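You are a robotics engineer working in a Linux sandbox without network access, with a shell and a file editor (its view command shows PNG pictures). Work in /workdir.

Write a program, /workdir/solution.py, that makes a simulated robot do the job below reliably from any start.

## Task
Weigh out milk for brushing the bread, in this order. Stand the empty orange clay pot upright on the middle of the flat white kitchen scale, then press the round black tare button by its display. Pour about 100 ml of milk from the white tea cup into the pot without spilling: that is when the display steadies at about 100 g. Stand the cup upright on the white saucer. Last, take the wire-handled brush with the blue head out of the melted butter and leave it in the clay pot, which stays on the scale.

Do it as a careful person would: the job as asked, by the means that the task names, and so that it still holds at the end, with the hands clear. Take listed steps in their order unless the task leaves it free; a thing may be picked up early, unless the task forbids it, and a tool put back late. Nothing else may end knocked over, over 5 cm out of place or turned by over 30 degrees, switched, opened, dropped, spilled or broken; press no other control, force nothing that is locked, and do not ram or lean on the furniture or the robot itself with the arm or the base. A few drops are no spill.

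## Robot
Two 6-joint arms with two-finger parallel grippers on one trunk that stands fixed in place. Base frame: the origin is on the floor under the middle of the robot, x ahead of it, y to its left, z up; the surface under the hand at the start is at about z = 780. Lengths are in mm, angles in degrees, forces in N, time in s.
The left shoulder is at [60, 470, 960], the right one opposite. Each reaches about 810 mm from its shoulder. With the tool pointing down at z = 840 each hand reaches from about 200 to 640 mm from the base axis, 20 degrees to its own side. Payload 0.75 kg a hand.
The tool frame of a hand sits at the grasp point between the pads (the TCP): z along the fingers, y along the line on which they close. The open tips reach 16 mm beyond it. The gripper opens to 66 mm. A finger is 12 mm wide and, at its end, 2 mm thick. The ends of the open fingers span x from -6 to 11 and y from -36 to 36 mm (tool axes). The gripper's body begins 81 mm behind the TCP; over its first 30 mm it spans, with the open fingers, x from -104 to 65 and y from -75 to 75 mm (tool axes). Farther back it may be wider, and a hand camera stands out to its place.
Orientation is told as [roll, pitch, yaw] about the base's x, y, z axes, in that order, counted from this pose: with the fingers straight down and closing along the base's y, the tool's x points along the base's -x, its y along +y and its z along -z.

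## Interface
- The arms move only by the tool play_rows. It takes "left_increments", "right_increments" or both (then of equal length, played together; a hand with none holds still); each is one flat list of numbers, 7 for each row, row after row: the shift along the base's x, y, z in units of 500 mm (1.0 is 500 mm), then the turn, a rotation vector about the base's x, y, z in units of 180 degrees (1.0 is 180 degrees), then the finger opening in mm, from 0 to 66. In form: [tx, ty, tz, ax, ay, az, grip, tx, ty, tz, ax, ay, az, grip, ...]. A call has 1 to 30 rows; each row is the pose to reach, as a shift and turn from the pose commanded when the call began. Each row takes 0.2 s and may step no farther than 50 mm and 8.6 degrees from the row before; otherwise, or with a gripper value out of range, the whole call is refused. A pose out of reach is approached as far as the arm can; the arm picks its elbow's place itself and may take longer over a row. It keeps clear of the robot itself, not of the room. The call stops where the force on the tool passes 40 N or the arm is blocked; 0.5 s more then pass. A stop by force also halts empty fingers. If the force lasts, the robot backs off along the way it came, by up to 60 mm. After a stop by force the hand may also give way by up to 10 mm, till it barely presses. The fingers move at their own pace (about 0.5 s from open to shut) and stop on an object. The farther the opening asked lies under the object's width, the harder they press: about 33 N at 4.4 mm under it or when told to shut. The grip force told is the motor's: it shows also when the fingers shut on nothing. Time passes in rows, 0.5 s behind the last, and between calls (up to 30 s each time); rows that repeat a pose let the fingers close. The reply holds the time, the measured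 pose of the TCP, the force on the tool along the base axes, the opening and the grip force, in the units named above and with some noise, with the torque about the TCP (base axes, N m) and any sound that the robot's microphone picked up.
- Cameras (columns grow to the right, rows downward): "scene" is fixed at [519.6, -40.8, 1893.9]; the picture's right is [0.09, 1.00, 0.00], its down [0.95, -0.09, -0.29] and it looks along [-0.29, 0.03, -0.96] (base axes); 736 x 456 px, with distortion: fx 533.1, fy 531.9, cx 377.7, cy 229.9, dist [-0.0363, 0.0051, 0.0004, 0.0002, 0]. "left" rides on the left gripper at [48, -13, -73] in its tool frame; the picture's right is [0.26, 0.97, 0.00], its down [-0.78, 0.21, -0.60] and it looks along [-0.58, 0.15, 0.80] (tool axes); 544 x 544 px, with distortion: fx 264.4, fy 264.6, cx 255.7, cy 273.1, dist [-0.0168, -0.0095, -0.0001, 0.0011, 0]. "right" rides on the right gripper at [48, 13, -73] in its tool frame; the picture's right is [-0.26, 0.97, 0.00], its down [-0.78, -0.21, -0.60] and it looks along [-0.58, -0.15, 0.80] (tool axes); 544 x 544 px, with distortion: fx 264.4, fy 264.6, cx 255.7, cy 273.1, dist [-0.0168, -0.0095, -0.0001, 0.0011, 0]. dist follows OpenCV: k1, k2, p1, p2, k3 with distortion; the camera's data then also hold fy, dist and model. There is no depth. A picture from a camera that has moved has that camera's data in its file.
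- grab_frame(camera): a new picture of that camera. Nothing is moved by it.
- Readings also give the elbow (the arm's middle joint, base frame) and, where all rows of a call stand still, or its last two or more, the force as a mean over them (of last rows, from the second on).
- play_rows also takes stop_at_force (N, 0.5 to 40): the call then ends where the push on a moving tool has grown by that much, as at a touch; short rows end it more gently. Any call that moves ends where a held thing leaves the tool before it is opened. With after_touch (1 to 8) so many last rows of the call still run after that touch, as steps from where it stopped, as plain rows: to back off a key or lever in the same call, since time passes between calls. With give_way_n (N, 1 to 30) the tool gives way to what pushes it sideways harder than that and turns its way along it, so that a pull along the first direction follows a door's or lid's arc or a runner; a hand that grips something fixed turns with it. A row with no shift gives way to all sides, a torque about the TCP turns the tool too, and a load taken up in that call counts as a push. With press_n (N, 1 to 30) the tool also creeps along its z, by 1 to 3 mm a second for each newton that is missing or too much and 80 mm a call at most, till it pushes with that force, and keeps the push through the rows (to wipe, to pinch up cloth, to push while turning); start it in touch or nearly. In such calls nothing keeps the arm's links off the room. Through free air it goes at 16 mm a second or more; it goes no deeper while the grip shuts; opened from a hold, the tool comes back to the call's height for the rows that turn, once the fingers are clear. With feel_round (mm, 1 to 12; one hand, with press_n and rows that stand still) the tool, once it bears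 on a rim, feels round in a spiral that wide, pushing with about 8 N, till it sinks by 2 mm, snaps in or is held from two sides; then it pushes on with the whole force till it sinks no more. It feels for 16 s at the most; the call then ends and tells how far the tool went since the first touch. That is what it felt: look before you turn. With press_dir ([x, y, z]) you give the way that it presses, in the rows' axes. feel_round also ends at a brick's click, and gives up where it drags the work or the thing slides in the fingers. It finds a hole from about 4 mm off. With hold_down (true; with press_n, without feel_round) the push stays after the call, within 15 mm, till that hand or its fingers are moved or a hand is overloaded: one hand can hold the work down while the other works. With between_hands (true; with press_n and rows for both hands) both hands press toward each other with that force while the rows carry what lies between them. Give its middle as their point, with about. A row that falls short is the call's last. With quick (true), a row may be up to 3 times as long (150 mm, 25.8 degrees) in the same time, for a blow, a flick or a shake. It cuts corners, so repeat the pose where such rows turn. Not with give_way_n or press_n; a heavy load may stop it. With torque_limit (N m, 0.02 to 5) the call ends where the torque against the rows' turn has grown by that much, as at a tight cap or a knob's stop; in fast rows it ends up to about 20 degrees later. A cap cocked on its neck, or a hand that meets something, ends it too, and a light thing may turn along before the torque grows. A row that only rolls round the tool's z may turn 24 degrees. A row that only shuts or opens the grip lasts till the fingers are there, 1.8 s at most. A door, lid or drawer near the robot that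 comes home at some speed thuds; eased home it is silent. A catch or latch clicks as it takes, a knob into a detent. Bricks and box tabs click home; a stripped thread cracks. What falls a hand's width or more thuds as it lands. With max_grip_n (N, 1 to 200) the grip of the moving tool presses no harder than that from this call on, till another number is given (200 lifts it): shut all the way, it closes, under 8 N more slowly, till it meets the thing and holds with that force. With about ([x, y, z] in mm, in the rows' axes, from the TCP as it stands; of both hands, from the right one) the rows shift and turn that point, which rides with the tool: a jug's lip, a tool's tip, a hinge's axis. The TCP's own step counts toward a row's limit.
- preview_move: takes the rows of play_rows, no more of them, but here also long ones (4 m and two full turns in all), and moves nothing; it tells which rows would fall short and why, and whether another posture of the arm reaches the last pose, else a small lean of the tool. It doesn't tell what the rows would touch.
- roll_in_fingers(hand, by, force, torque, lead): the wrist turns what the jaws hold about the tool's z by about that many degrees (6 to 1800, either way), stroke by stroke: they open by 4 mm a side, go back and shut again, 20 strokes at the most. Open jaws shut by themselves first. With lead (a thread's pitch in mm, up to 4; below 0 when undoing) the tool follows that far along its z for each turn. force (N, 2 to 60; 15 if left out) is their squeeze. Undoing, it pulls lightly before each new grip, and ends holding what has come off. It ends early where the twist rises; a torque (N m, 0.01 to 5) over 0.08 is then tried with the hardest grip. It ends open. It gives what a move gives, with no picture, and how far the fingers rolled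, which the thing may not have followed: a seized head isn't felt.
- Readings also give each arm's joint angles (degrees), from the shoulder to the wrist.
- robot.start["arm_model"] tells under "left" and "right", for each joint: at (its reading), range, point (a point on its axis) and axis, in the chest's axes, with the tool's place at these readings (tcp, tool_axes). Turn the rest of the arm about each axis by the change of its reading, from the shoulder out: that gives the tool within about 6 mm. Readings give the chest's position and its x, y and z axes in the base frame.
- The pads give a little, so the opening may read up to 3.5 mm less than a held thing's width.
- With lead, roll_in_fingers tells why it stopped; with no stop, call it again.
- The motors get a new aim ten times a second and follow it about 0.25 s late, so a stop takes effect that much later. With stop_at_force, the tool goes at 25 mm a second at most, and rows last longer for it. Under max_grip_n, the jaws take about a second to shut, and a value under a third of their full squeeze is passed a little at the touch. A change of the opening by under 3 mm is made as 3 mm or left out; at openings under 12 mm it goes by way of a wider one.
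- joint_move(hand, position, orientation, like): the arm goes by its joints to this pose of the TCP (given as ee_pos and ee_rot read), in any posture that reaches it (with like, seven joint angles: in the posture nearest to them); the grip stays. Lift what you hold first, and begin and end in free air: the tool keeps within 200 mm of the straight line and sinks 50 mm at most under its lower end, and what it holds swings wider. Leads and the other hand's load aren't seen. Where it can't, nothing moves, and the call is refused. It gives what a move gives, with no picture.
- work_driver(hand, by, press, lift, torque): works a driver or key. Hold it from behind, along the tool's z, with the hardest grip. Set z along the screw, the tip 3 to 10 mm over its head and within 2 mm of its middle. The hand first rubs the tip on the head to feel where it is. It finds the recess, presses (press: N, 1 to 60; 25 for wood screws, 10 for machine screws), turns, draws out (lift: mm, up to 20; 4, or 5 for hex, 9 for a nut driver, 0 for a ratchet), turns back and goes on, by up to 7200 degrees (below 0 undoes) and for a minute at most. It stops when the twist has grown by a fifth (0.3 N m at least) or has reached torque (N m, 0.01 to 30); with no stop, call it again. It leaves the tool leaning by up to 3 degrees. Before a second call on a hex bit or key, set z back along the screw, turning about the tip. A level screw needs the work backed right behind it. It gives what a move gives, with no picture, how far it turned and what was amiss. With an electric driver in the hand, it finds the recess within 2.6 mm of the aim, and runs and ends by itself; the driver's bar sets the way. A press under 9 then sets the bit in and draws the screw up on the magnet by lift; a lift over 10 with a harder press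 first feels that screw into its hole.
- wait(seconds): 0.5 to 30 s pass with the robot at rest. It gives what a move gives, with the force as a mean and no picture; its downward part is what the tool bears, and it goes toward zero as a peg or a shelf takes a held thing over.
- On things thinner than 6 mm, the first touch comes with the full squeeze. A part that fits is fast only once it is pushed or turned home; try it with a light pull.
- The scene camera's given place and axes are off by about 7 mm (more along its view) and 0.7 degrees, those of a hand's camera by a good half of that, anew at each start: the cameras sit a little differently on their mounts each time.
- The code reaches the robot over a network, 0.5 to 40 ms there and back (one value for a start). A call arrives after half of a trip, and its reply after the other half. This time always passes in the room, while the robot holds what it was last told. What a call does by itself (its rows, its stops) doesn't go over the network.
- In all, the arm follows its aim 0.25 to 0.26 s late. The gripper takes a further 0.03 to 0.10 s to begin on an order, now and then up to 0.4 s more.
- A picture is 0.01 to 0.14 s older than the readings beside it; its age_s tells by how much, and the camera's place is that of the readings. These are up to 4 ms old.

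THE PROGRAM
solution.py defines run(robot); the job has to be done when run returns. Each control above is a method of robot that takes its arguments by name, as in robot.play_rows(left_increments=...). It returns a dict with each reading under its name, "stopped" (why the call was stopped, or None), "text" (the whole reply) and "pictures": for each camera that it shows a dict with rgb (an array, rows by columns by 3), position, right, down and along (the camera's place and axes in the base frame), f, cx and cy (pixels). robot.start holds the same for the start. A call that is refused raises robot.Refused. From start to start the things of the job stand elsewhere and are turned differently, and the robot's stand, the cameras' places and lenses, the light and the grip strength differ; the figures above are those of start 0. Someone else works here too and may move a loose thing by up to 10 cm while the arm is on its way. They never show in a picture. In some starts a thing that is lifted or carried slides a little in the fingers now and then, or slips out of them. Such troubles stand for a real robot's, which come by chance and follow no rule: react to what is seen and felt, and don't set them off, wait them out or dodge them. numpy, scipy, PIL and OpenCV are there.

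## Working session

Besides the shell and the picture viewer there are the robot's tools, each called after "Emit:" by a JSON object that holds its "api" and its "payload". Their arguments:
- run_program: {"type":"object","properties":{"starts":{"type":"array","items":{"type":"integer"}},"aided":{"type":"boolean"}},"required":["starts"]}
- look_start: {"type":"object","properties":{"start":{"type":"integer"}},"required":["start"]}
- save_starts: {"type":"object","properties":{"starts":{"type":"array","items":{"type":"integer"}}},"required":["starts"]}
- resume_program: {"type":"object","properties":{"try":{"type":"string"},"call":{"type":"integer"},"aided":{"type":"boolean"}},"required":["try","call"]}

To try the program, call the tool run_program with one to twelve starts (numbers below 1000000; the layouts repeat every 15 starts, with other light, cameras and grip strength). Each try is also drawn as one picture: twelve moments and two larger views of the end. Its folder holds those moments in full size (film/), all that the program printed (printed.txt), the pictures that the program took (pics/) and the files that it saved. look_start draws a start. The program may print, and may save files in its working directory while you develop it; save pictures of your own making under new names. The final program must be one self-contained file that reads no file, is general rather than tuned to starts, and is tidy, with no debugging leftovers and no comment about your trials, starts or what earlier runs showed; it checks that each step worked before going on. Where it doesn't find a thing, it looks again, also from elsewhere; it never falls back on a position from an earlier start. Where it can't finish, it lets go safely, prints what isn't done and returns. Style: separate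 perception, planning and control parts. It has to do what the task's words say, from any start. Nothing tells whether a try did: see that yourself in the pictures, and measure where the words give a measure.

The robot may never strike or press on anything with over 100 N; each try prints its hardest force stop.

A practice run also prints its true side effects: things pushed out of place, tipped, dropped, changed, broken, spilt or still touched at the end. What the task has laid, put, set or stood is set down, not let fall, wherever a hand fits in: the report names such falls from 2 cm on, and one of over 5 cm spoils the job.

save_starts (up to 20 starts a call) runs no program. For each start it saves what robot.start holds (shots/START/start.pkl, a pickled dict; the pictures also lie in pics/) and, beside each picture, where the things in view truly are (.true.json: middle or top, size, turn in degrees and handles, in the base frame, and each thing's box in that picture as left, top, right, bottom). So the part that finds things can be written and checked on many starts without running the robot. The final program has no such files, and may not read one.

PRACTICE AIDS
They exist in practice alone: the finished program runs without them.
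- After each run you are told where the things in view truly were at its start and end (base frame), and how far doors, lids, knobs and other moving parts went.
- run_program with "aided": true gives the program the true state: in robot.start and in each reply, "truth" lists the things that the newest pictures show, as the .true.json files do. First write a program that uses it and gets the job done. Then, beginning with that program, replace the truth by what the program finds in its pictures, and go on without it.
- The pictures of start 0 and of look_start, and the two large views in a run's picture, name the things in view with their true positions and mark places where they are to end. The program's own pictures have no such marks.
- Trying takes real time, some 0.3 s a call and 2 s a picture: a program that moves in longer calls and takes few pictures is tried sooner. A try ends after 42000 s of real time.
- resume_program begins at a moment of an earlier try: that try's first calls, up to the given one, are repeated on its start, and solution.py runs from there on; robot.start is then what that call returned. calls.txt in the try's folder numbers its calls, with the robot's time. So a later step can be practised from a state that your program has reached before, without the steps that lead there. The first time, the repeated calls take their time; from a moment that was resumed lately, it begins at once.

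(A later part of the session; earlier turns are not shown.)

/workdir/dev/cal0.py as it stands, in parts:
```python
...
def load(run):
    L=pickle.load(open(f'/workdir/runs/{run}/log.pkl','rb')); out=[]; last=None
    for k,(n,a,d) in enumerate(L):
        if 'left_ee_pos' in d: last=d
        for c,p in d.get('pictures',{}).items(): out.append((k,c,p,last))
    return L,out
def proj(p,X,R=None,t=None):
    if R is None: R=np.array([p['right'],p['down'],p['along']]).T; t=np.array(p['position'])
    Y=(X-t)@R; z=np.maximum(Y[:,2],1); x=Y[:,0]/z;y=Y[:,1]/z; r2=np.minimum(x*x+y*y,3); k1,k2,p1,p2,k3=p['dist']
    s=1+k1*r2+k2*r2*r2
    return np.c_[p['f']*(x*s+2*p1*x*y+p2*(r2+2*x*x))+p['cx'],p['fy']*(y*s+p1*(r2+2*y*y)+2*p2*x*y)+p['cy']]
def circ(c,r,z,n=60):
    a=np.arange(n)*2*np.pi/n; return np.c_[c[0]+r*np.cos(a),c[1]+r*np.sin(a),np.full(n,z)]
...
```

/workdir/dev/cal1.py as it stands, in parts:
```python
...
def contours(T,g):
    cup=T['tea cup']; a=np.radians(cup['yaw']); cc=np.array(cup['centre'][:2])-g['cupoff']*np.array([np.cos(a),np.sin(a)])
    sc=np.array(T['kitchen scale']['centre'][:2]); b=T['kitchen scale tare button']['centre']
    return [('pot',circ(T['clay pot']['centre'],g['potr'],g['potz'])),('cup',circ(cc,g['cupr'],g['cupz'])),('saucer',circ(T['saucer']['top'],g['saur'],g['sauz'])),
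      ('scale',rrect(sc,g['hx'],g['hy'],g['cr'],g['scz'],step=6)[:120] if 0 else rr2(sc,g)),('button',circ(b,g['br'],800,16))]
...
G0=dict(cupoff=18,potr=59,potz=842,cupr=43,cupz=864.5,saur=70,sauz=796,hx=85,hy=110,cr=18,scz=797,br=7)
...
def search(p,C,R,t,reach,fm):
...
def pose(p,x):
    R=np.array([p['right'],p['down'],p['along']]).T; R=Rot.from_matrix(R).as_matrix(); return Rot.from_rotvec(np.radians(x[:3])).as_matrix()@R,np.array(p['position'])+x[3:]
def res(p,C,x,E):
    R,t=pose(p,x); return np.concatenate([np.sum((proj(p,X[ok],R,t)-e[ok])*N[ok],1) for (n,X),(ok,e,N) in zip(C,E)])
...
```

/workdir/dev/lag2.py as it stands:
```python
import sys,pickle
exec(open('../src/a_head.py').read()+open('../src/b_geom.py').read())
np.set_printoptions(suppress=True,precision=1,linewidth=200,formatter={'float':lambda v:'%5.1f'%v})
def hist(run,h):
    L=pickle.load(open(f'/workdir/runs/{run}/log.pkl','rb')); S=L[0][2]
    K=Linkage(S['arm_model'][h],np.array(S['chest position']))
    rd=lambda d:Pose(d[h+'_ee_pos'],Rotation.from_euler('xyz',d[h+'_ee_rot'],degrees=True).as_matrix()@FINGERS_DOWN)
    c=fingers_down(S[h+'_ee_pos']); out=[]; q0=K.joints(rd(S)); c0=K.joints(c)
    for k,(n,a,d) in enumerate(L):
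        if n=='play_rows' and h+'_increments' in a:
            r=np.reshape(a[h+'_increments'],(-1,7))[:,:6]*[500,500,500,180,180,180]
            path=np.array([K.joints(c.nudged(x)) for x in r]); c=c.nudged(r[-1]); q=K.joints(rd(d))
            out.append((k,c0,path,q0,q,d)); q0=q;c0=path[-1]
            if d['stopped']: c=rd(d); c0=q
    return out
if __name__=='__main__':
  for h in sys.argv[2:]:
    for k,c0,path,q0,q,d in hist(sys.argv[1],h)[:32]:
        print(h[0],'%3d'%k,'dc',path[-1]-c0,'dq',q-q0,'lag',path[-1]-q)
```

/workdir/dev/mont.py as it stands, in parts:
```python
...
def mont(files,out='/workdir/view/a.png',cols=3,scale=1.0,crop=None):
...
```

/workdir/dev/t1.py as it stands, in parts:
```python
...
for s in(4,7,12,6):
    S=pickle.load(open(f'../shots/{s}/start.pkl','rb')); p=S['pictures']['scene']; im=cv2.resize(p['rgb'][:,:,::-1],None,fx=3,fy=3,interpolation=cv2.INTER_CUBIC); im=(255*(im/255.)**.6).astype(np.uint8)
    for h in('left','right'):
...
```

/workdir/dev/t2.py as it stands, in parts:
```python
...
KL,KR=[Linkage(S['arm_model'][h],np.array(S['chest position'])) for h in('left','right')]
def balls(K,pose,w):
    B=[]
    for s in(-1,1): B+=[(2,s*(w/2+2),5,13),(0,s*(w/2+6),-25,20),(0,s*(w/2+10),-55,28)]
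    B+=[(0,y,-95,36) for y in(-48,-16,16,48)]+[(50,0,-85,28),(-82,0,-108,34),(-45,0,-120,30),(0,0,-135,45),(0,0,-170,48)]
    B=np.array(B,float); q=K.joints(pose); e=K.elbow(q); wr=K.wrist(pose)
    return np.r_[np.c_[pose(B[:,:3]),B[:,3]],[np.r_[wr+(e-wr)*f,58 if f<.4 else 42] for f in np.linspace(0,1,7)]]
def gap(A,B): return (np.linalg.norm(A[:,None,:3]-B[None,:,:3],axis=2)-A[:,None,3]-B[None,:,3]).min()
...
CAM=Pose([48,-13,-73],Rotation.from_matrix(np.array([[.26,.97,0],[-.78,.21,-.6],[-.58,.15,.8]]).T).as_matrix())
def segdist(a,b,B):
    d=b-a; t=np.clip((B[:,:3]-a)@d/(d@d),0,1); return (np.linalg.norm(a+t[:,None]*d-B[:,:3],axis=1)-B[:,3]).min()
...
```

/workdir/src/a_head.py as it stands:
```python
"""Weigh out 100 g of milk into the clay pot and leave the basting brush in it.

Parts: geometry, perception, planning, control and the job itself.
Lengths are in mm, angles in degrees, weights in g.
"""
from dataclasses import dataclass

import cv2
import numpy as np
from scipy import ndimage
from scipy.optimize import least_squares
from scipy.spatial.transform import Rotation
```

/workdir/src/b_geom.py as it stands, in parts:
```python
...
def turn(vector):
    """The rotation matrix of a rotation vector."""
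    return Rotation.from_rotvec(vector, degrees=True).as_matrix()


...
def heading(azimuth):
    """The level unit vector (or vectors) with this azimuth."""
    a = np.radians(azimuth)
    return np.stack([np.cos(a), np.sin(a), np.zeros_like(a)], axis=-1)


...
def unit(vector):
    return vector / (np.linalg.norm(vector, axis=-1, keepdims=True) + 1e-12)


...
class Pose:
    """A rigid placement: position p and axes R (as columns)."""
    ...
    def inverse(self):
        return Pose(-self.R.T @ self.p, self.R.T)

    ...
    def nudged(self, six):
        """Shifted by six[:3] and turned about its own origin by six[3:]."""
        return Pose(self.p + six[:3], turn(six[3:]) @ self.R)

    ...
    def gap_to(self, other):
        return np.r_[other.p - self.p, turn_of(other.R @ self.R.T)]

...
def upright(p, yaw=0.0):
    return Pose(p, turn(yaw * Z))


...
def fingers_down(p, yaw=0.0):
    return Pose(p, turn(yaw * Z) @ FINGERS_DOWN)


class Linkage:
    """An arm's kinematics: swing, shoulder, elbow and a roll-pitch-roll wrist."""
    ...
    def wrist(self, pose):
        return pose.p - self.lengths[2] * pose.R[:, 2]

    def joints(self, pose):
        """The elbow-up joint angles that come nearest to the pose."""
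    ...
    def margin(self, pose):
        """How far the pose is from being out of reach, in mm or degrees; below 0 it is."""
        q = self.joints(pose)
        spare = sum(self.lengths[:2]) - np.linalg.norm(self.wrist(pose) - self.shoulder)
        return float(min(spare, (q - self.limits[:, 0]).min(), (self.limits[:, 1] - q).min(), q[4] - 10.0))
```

View /workdir/view/a.png

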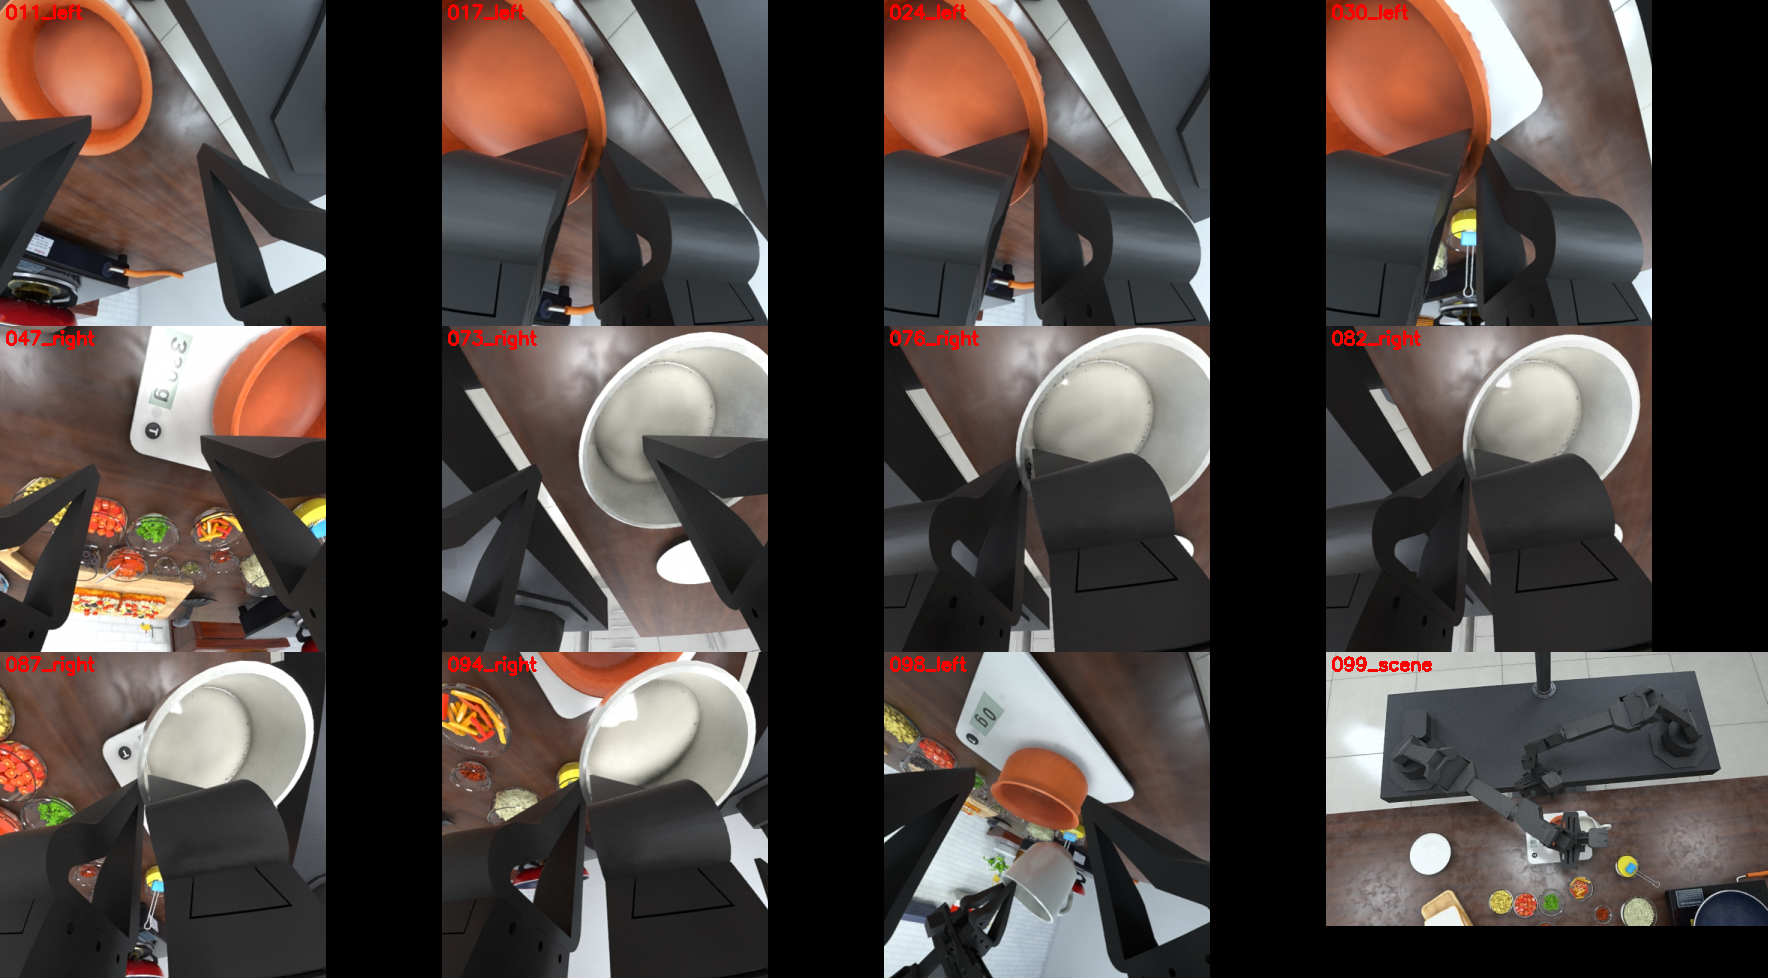

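```bash
cd /workdir/dev; cat > t3.py <<'EOF'
from lag2 import *
for run in ['002_start0','003_start0','004_start0']:
  L=pickle.load(open(f'/workdir/runs/{run}/log.pkl','rb')); S=L[0][2]
  for h in('left','right'):
    K=Linkage(S['arm_model'][h],np.array(S['chest position'])); o=[];TQ=[]
    for k,c0,path,q0,q,d in hist(run,h):
        P=K.pose(q); span=np.linalg.norm(K.wrist(P)-K.shoulder); F=np.array(d[h+'_force']); o.append((span,np.linalg.norm(F)))
        J=np.array([P.gap_to(K.pose(q+1e-3*e))/1e-3 for e in np.eye(6)]); tq=J[:,:3]@F*180/np.pi/1000+J[:,3:]@np.array(d[h+'_wrist_torque']); TQ.append(tq)
    o=np.array(o); print(run,h,[(b,round(o[(o[:,0]>b)&(o[:,0]<=b+15),1].max(initial=0))) for b in range(480,605,15)],'tq',np.percentile(TQ,5,axis=0),np.percentile(TQ,95,axis=0))
print(L[82][2]['text'])
EOF
python3 t3.py
cat > t4.py <<'EOF'
from cal1 import *
import json
g=dict(G0,cupoff=17.7,potr=60.5,cupr=44,saur=70.4,sauz=792,cr=20.8,br=8.7)
ims=[]
for s in range(20):
    S=pickle.load(open(f'../shots/{s}/start.pkl','rb')); p=S['pictures']['right']; T={}
    for c in ['scene','left','right']:
        for t in json.load(open(f'../shots/{s}/pics/000_{c}.true.json'))['things']:
            if not(t['name']=='saucer' and 'top' not in t): T[t['name']]=t
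    C=contours(T,g); fm=cv2.dilate(cv2.morphologyEx((p['rgb'][...,0]<45).astype(np.uint8),cv2.MORPH_OPEN,np.ones((5,5))),np.ones((11,11)))>0
    best=None; rs=np.random.RandomState(0)
    for tr in range(5):
        x=np.zeros(6) if tr==0 else np.r_[rs.randn(3)*2,rs.randn(3)*4]
        for reach in(25,16,10,6,4,3):
            E=search(p,C,*pose(p,x),reach,fm)
            x=least_squares(lambda x:np.r_[res(p,C,x,E),x/np.array([4,4,4,15,15,15])*.5],x,loss='cauchy',f_scale=reach/6,max_nfev=12).x
        r=res(p,C,x,E); sc=np.sum(np.exp(-r*r/2))
        if best is None or sc>best[0]: best=(sc,x,E)
    x=best[1];R,t=pose(p,x); tcp=np.array(S['right_ee_pos']); print(s,'dR',x[:3].round(1),'dTCP',(t+Rot.from_rotvec(np.radians(x[:3])).apply(tcp-p['position'])-tcp).round(1),round(best[0]))
    cc=C[1][1].mean(0); im=cv2.resize(p['rgb'][:,:,::-1],None,fx=3,fy=3,interpolation=cv2.INTER_CUBIC)
    for dz,col in((25,(0,0,255)),(35,(0,200,0)),(45,(255,0,0)),(55,(0,0,0))):
        for u in proj(p,circ(cc,38.5,865-dz,24),R,t): cv2.circle(im,tuple((u*3+1).astype(int)),1,col,-1)
    u=(proj(p,cc[None]-[0,0,15],R,t)[0]*3).astype(int); im=cv2.copyMakeBorder(im,200,200,200,200,0); im=im[u[1]+40:u[1]+360,u[0]+40:u[0]+360].copy(); cv2.putText(im,str(s),(5,20),0,.8,(0,0,255),2); ims.append(im)
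mont(ims,cols=5)
EOF
python3 t4.py
```

```text
002_start0 left [(480, 20), (495, 18), (510, 19), (525, 0), (540, 21), (555, 0), (570, 27), (585, 0), (600, 0)] tq [ -0.5  -0.4  -5.3  -0.2  -3.6  -0.1] [  0.4   2.9   6.4   0.2   4.3   0.0]
002_start0 right [(480, 0), (495, 19), (510, 9), (525, 0), (540, 0), (555, 0), (570, 0), (585, 0), (600, 0)] tq [ -0.7  -2.0  -4.7  -0.2  -2.9  -0.1] [  0.4   2.1   5.6   0.5   3.5   0.0]
003_start0 left [(480, 7), (495, 19), (510, 10), (525, 0), (540, 0), (555, 0), (570, 0), (585, 0), (600, 0)] tq [ -0.5  -2.0  -4.3  -0.3  -3.2  -0.1] [  0.5   2.5   4.8   0.2   3.0   0.1]
003_start0 right [(480, 0), (495, 0), (510, 23), (525, 21), (540, 25), (555, 0), (570, 0), (585, 24), (600, 0)] tq [ -0.7  -3.0  -6.0  -0.4  -4.5  -0.1] [  0.5   4.2   6.7   0.3   3.8   0.1]
004_start0 left [(480, 20), (495, 24), (510, 10), (525, 0), (540, 23), (555, 0), (570, 0), (585, 0), (600, 0)] tq [ -0.4  -3.0  -4.5  -0.5  -3.1  -0.1] [  1.5   3.5   5.6   0.2   3.6   0.1]
004_start0 right [(480, 0), (495, 0), (510, 0), (525, 22), (540, 24), (555, 0), (570, 35), (585, 36), (600, 0)] tq [ -0.7  -2.5  -4.9  -0.6  -3.6  -0.1] [  1.1   5.6   7.8   0.2   6.1   0.1]
time_s: 132.2
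left_ee_pos: [253.6, -40.5, 899.1]
left_ee_rot: [-15.3, -34.7, 35.0]
left_force: [0.6, 1.7, -0.1]
left_wrist_torque: [0.11, -0.13, 0.03]
left_grip_width: 66.0
left_finger_force: 0.0
left_joint angles: [82.1, 42.7, 0.0, 63.4, -38.4, 78.2, 121.9]
left_elbow: [94.1, 224.9, 1140.1]
right_ee_pos: [408.4, 64.7, 961.5]
right_ee_rot: [-0.2, -27.3, 82.2]
right_force: [-20.8, -27.2, -9.1]
right_wrist_torque: [0.25, -0.25, -0.1]
right_grip_width: 4.4
right_finger_force: 33.5
right_joint angles: [52.9, 45.9, 0.0, 41.7, 13.7, 68.7, -31.5]
right_elbow: [215.0, -265.1, 1126.1]
right joints allow a turn about the tool's z of: [200.0, -140.0]
chest position: [0.0, -0.1, 960.0]
chest axes: [[1.0, 0.0, 0.0], [0.0, 1.0, 0.0], [0.0, 0.0, 1.0]]
stops so far: 1, the hardest at 40 N
stopped in row 4 (right hand): the force on the tool passed its limit at 40 N (the readings are from after the stop); the commanded pose is now the measured one
0 dR [1.2 2.6 1.3] dTCP [ 4.5 -1.7  2.3] 161
1 dR [ 0.6  0.1 -2. ] dTCP [ 1.   2.7 -3.9] 153
2 dR [ 2.8 -2.3 -4.4] dTCP [-3.2 14.3 -0.3] 193
3 dR [3.3 2.8 6.1] dTCP [-7.1  2.3 11.8] 214
4 dR [-2.  -1.4 -2.9] dTCP [ 6.1 -3.1 -1.9] 193
5 dR [-0.6 -1.6  3. ] dTCP [-1.2 -0.2 -0.6] 181
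6 dR [ 0.2  0.1 -2.7] dTCP [ 4.8 -2.7 -0.3] 166
7 dR [ 1.  -0.5  2. ] dTCP [-6.9 -2.9  3.7] 202
8 dR [-0.1  2.7 -1.9] dTCP [-0.  -4.7  0.1] 189
9 dR [1.6 1.1 2.3] dTCP [-7.  -5.9 -0.9] 192
10 dR [ 2.9  2.2 -1.5] dTCP [-9.9 -2.7  7.5] 157
11 dR [-1.9 -1.4  0.2] dTCP [10.2 -6.7  1.2] 161
12 dR [ 1.   0.7 -6. ] dTCP [-1.3  2.5  2.1] 202
13 dR [ 0.1 -2.7  2.1] dTCP [-6.   4.1 -4. ] 176
14 dR [ 1.3  1.9 -0.4] dTCP [ 2.2 -6.8 -2.6] 227
15 dR [0.9 2.4 1.9] dTCP [ 2.  -0.5  0.7] 207
16 dR [ 1.   0.  -2.3] dTCP [-0.  -5.1  1.7] 157
17 dR [ 2.6 -2.4 -4.5] dTCP [-2.8 11.  -2.6] 174
18 dR [3.7 3.1 6.1] dTCP [-1.3 -0.4 -2.5] 184
19 dR [-2.  -1.7 -2.8] dTCP [ 1.2 -4.4  6.9] 177
```

View /workdir/view/a.png

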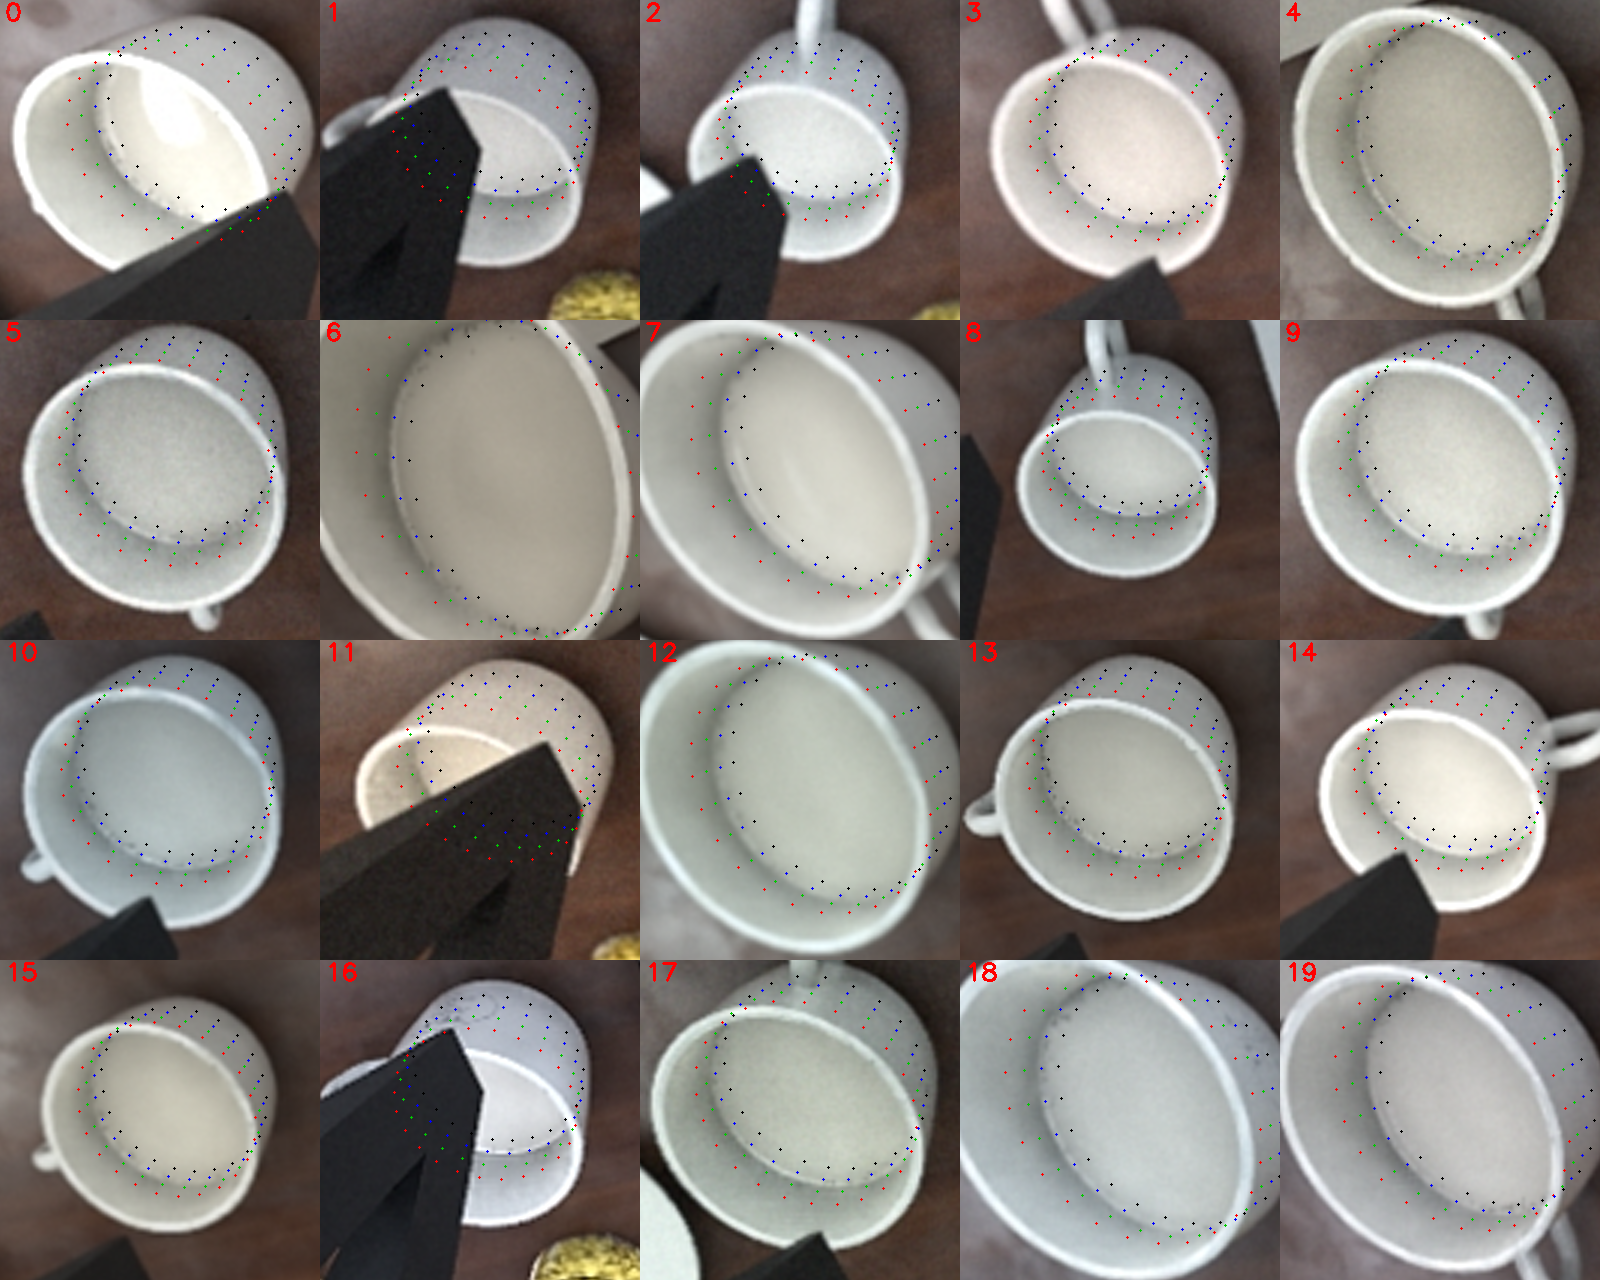

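```bash
cd /workdir/dev; cat > t5.py <<'EOF'
from t2 import *
def pour(pan,psi,th,beta,back=6):
    lipz=861+14+min(85*np.cos(np.radians(th)),(55-back)/np.tan(np.radians(max(th,1))))
    C=upright(np.r_[pan[:2],lipz]-back*heading(psi),psi)@Pose(R=turn(th*Y))@Pose([-43,0,0])
    return C,C@Pose([0,41,-15],turn(beta*Y)@np.diag([1.,-1,-1]))
for sc in[(360,50),(410,0),(360,-50),(410,50)]:
  pan=np.array([sc[0],sc[1]+18,798.]); disp=np.array([sc[0]+2,sc[1]-86,798.])
  for psi,beta in[(245,0),(255,0),(255,10),(265,10),(265,20),(275,20)]:
    RB=[];mg=[];Q=[]
    for th in(38,45,52,59,66,73):
        C,T=pour(pan,psi,th,beta); RB+=[balls(KR,T,4),np.c_[C([[0,0,-20],[0,0,-55],[-60,0,-40]]),[48,50,30]]]; mg.append(np.linalg.norm(KR.wrist(T)-KR.shoulder)); Q.append(KR.joints(T))
    Q=np.array(Q); PB=np.array([np.r_[pan+[0,0,55]+52*heading(a),9] for a in range(0,360,15)])
    gp=[gap(b,PB) for b in RB[::2]]; RB=np.concatenate(RB)
    def ev(v):
        T=fingers_down(v[:3]).nudged(np.r_[0,0,0,v[3:]]); B=balls(KL,T,66); c=T@CAM; d=c.inverse()(disp); u=264*d[:2]/d[2]+[256,273]
        los=unit(c.p-disp); dist=np.linalg.norm(d)
        res=264/dist*np.sqrt(np.sqrt(1-los[0]**2)*np.sqrt(1-los[1]**2))
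        con=np.array([gap(B,RB)-35,gap(B,PB)-25,(B[:,2]-B[:,3]).min()-860,KL.margin(T)-15,min(segdist(c.p,disp+[s,8,0],np.r_[RB,PB]) for s in(-28,28))-8,u[1]-60,(170-u[1]),u[0]-90,440-u[0]])
        return res,con,c,u,T
    best=None; rs=np.random.RandomState(0)
    for t in range(2):
        v=np.r_[disp+[-110,30,110],rs.randn(3)*10+[0,-35,30]]
        r=minimize(lambda v:-ev(v)[0]*50+np.maximum(-ev(v)[1],0).sum(),v,method='Powell',options=dict(maxfev=600))
        if best is None or r.fun<best.fun: best=r
    res,con,c,u,T=ev(best.x)
    print(sc,psi,beta,'span',np.round(mg[:3]),'bend',Q[:,4].min().round(),'potgap',np.round(gp[-3:]),'res %.2f'%res,'cam',c.p-disp,'con',con.min().round(),flush=True)
EOF
time python3 t5.py
```

```text
(360, 50) 245 0 span [567.0 542.0 518.0] bend 10.0 potgap [ 47.0  33.0  19.0] res 0.90 cam [-181.8  -0.5 134.9] con -0.0
(360, 50) 255 0 span [577.0 553.0 530.0] bend 21.0 potgap [ 47.0  32.0  19.0] res 1.04 cam [-157.5  -5.6 111.3] con -0.0
(360, 50) 255 10 span [548.0 527.0 508.0] bend 20.0 potgap [ 30.0  16.0   3.0] res 0.94 cam [-171.2 -18.6 143.8] con 0.0
(360, 50) 265 10 span [562.0 542.0 525.0] bend 31.0 potgap [ 30.0  15.0   2.0] res 1.00 cam [-160.1 -25.9 142.8] con -0.0
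(360, 50) 265 20 span [539.0 523.0 511.0] bend 31.0 potgap [ 13.0  -1.0 -14.0] res 0.96 cam [-166.4 -21.7 147.0] con 0.0
(360, 50) 275 20 span [558.0 544.0 533.0] bend 43.0 potgap [ 13.0  -1.0 -14.0] res 1.04 cam [-157.2 -11.2 112.6] con 0.0
(410, 0) 245 0 span [559.0 534.0 511.0] bend 16.0 potgap [ 47.0  33.0  19.0] res 0.91 cam [-179.4  17.0 114.5] con 0.0
(410, 0) 255 0 span [570.0 546.0 525.0] bend 27.0 potgap [ 47.0  32.0  19.0] res 0.95 cam [-171.4  -4.0 127.7] con 0.0
(410, 0) 255 10 span [542.0 521.0 504.0] bend 27.0 potgap [ 30.0  16.0   3.0] res 0.93 cam [-175.3  -8.3 136.5] con 0.0
(410, 0) 265 10 span [557.0 539.0 523.0] bend 38.0 potgap [ 30.0  15.0   2.0] res 1.01 cam [-160.2 -22.6 132.1] con -0.0
(410, 0) 265 20 span [536.0 521.0 510.0] bend 38.0 potgap [ 13.0  -1.0 -14.0] res 0.97 cam [-166.6  -7.9 137.5] con -0.0
(410, 0) 275 20 span [556.0 543.0 533.0] bend 49.0 potgap [ 13.0  -1.0 -14.0] res 1.04 cam [-149.0 -10.8 155.3] con 0.0
(360, -50) 245 0 span [491.0 465.0 442.0] bend 16.0 potgap [ 47.0  33.0  19.0] res 0.90 cam [-181.8  -4.7 139.9] con -0.0
(360, -50) 255 0 span [502.0 478.0 456.0] bend 26.0 potgap [ 47.0  32.0  19.0] res 1.00 cam [-164.0   8.3 119.5] con -0.0
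(360, -50) 255 10 span [474.0 452.0 434.0] bend 25.0 potgap [ 30.0  16.0   3.0] res 0.93 cam [-174.9  -9.5 133.6] con 0.0
(360, -50) 265 10 span [489.0 469.0 453.0] bend 36.0 potgap [ 30.0  15.0   2.0] res 0.96 cam [-168.8  -3.2 143.5] con -0.0
(360, -50) 265 20 span [467.0 451.0 439.0] bend 36.0 potgap [ 13.0  -1.0 -14.0] res 0.95 cam [-169.0 -13.8 154.8] con -0.0
(360, -50) 275 20 span [486.0 473.0 463.0] bend 46.0 potgap [ 13.0  -1.0 -14.0] res 1.02 cam [-155.7  -8.0 149.8] con 0.0
(410, 50) 245 0 span [596.0 571.0 548.0] bend 14.0 potgap [ 47.0  33.0  19.0] res 0.90 cam [-181.1  13.8 114.7] con 0.0
(410, 50) 255 0 span [606.0 583.0 561.0] bend 25.0 potgap [ 47.0  32.0  19.0] res 0.90 cam [-182.5  -0.3 137.8] con 0.0
(410, 50) 255 10 span [578.0 558.0 540.0] bend 25.0 potgap [ 30.0  16.0   3.0] res 0.91 cam [-178.3  -4.4 146.6] con 0.0
(410, 50) 265 10 span [593.0 574.0 558.0] bend 36.0 potgap [ 30.0  15.0   2.0] res 0.99 cam [-164.9  -8.2 120.0] con 0.0
(410, 50) 265 20 span [571.0 556.0 544.0] bend 37.0 potgap [ 13.0  -1.0 -14.0] res 0.93 cam [-172.8 -22.2 145.2] con 0.0
(410, 50) 275 20 span [590.0 577.0 567.0] bend 48.0 potgap [ 13.0  -1.0 -14.0] res 1.01 cam [-161.0  -7.9 124.6] con 0.0
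real	0m30.345s
user	0m30.344s
sys	0m0.078s
```

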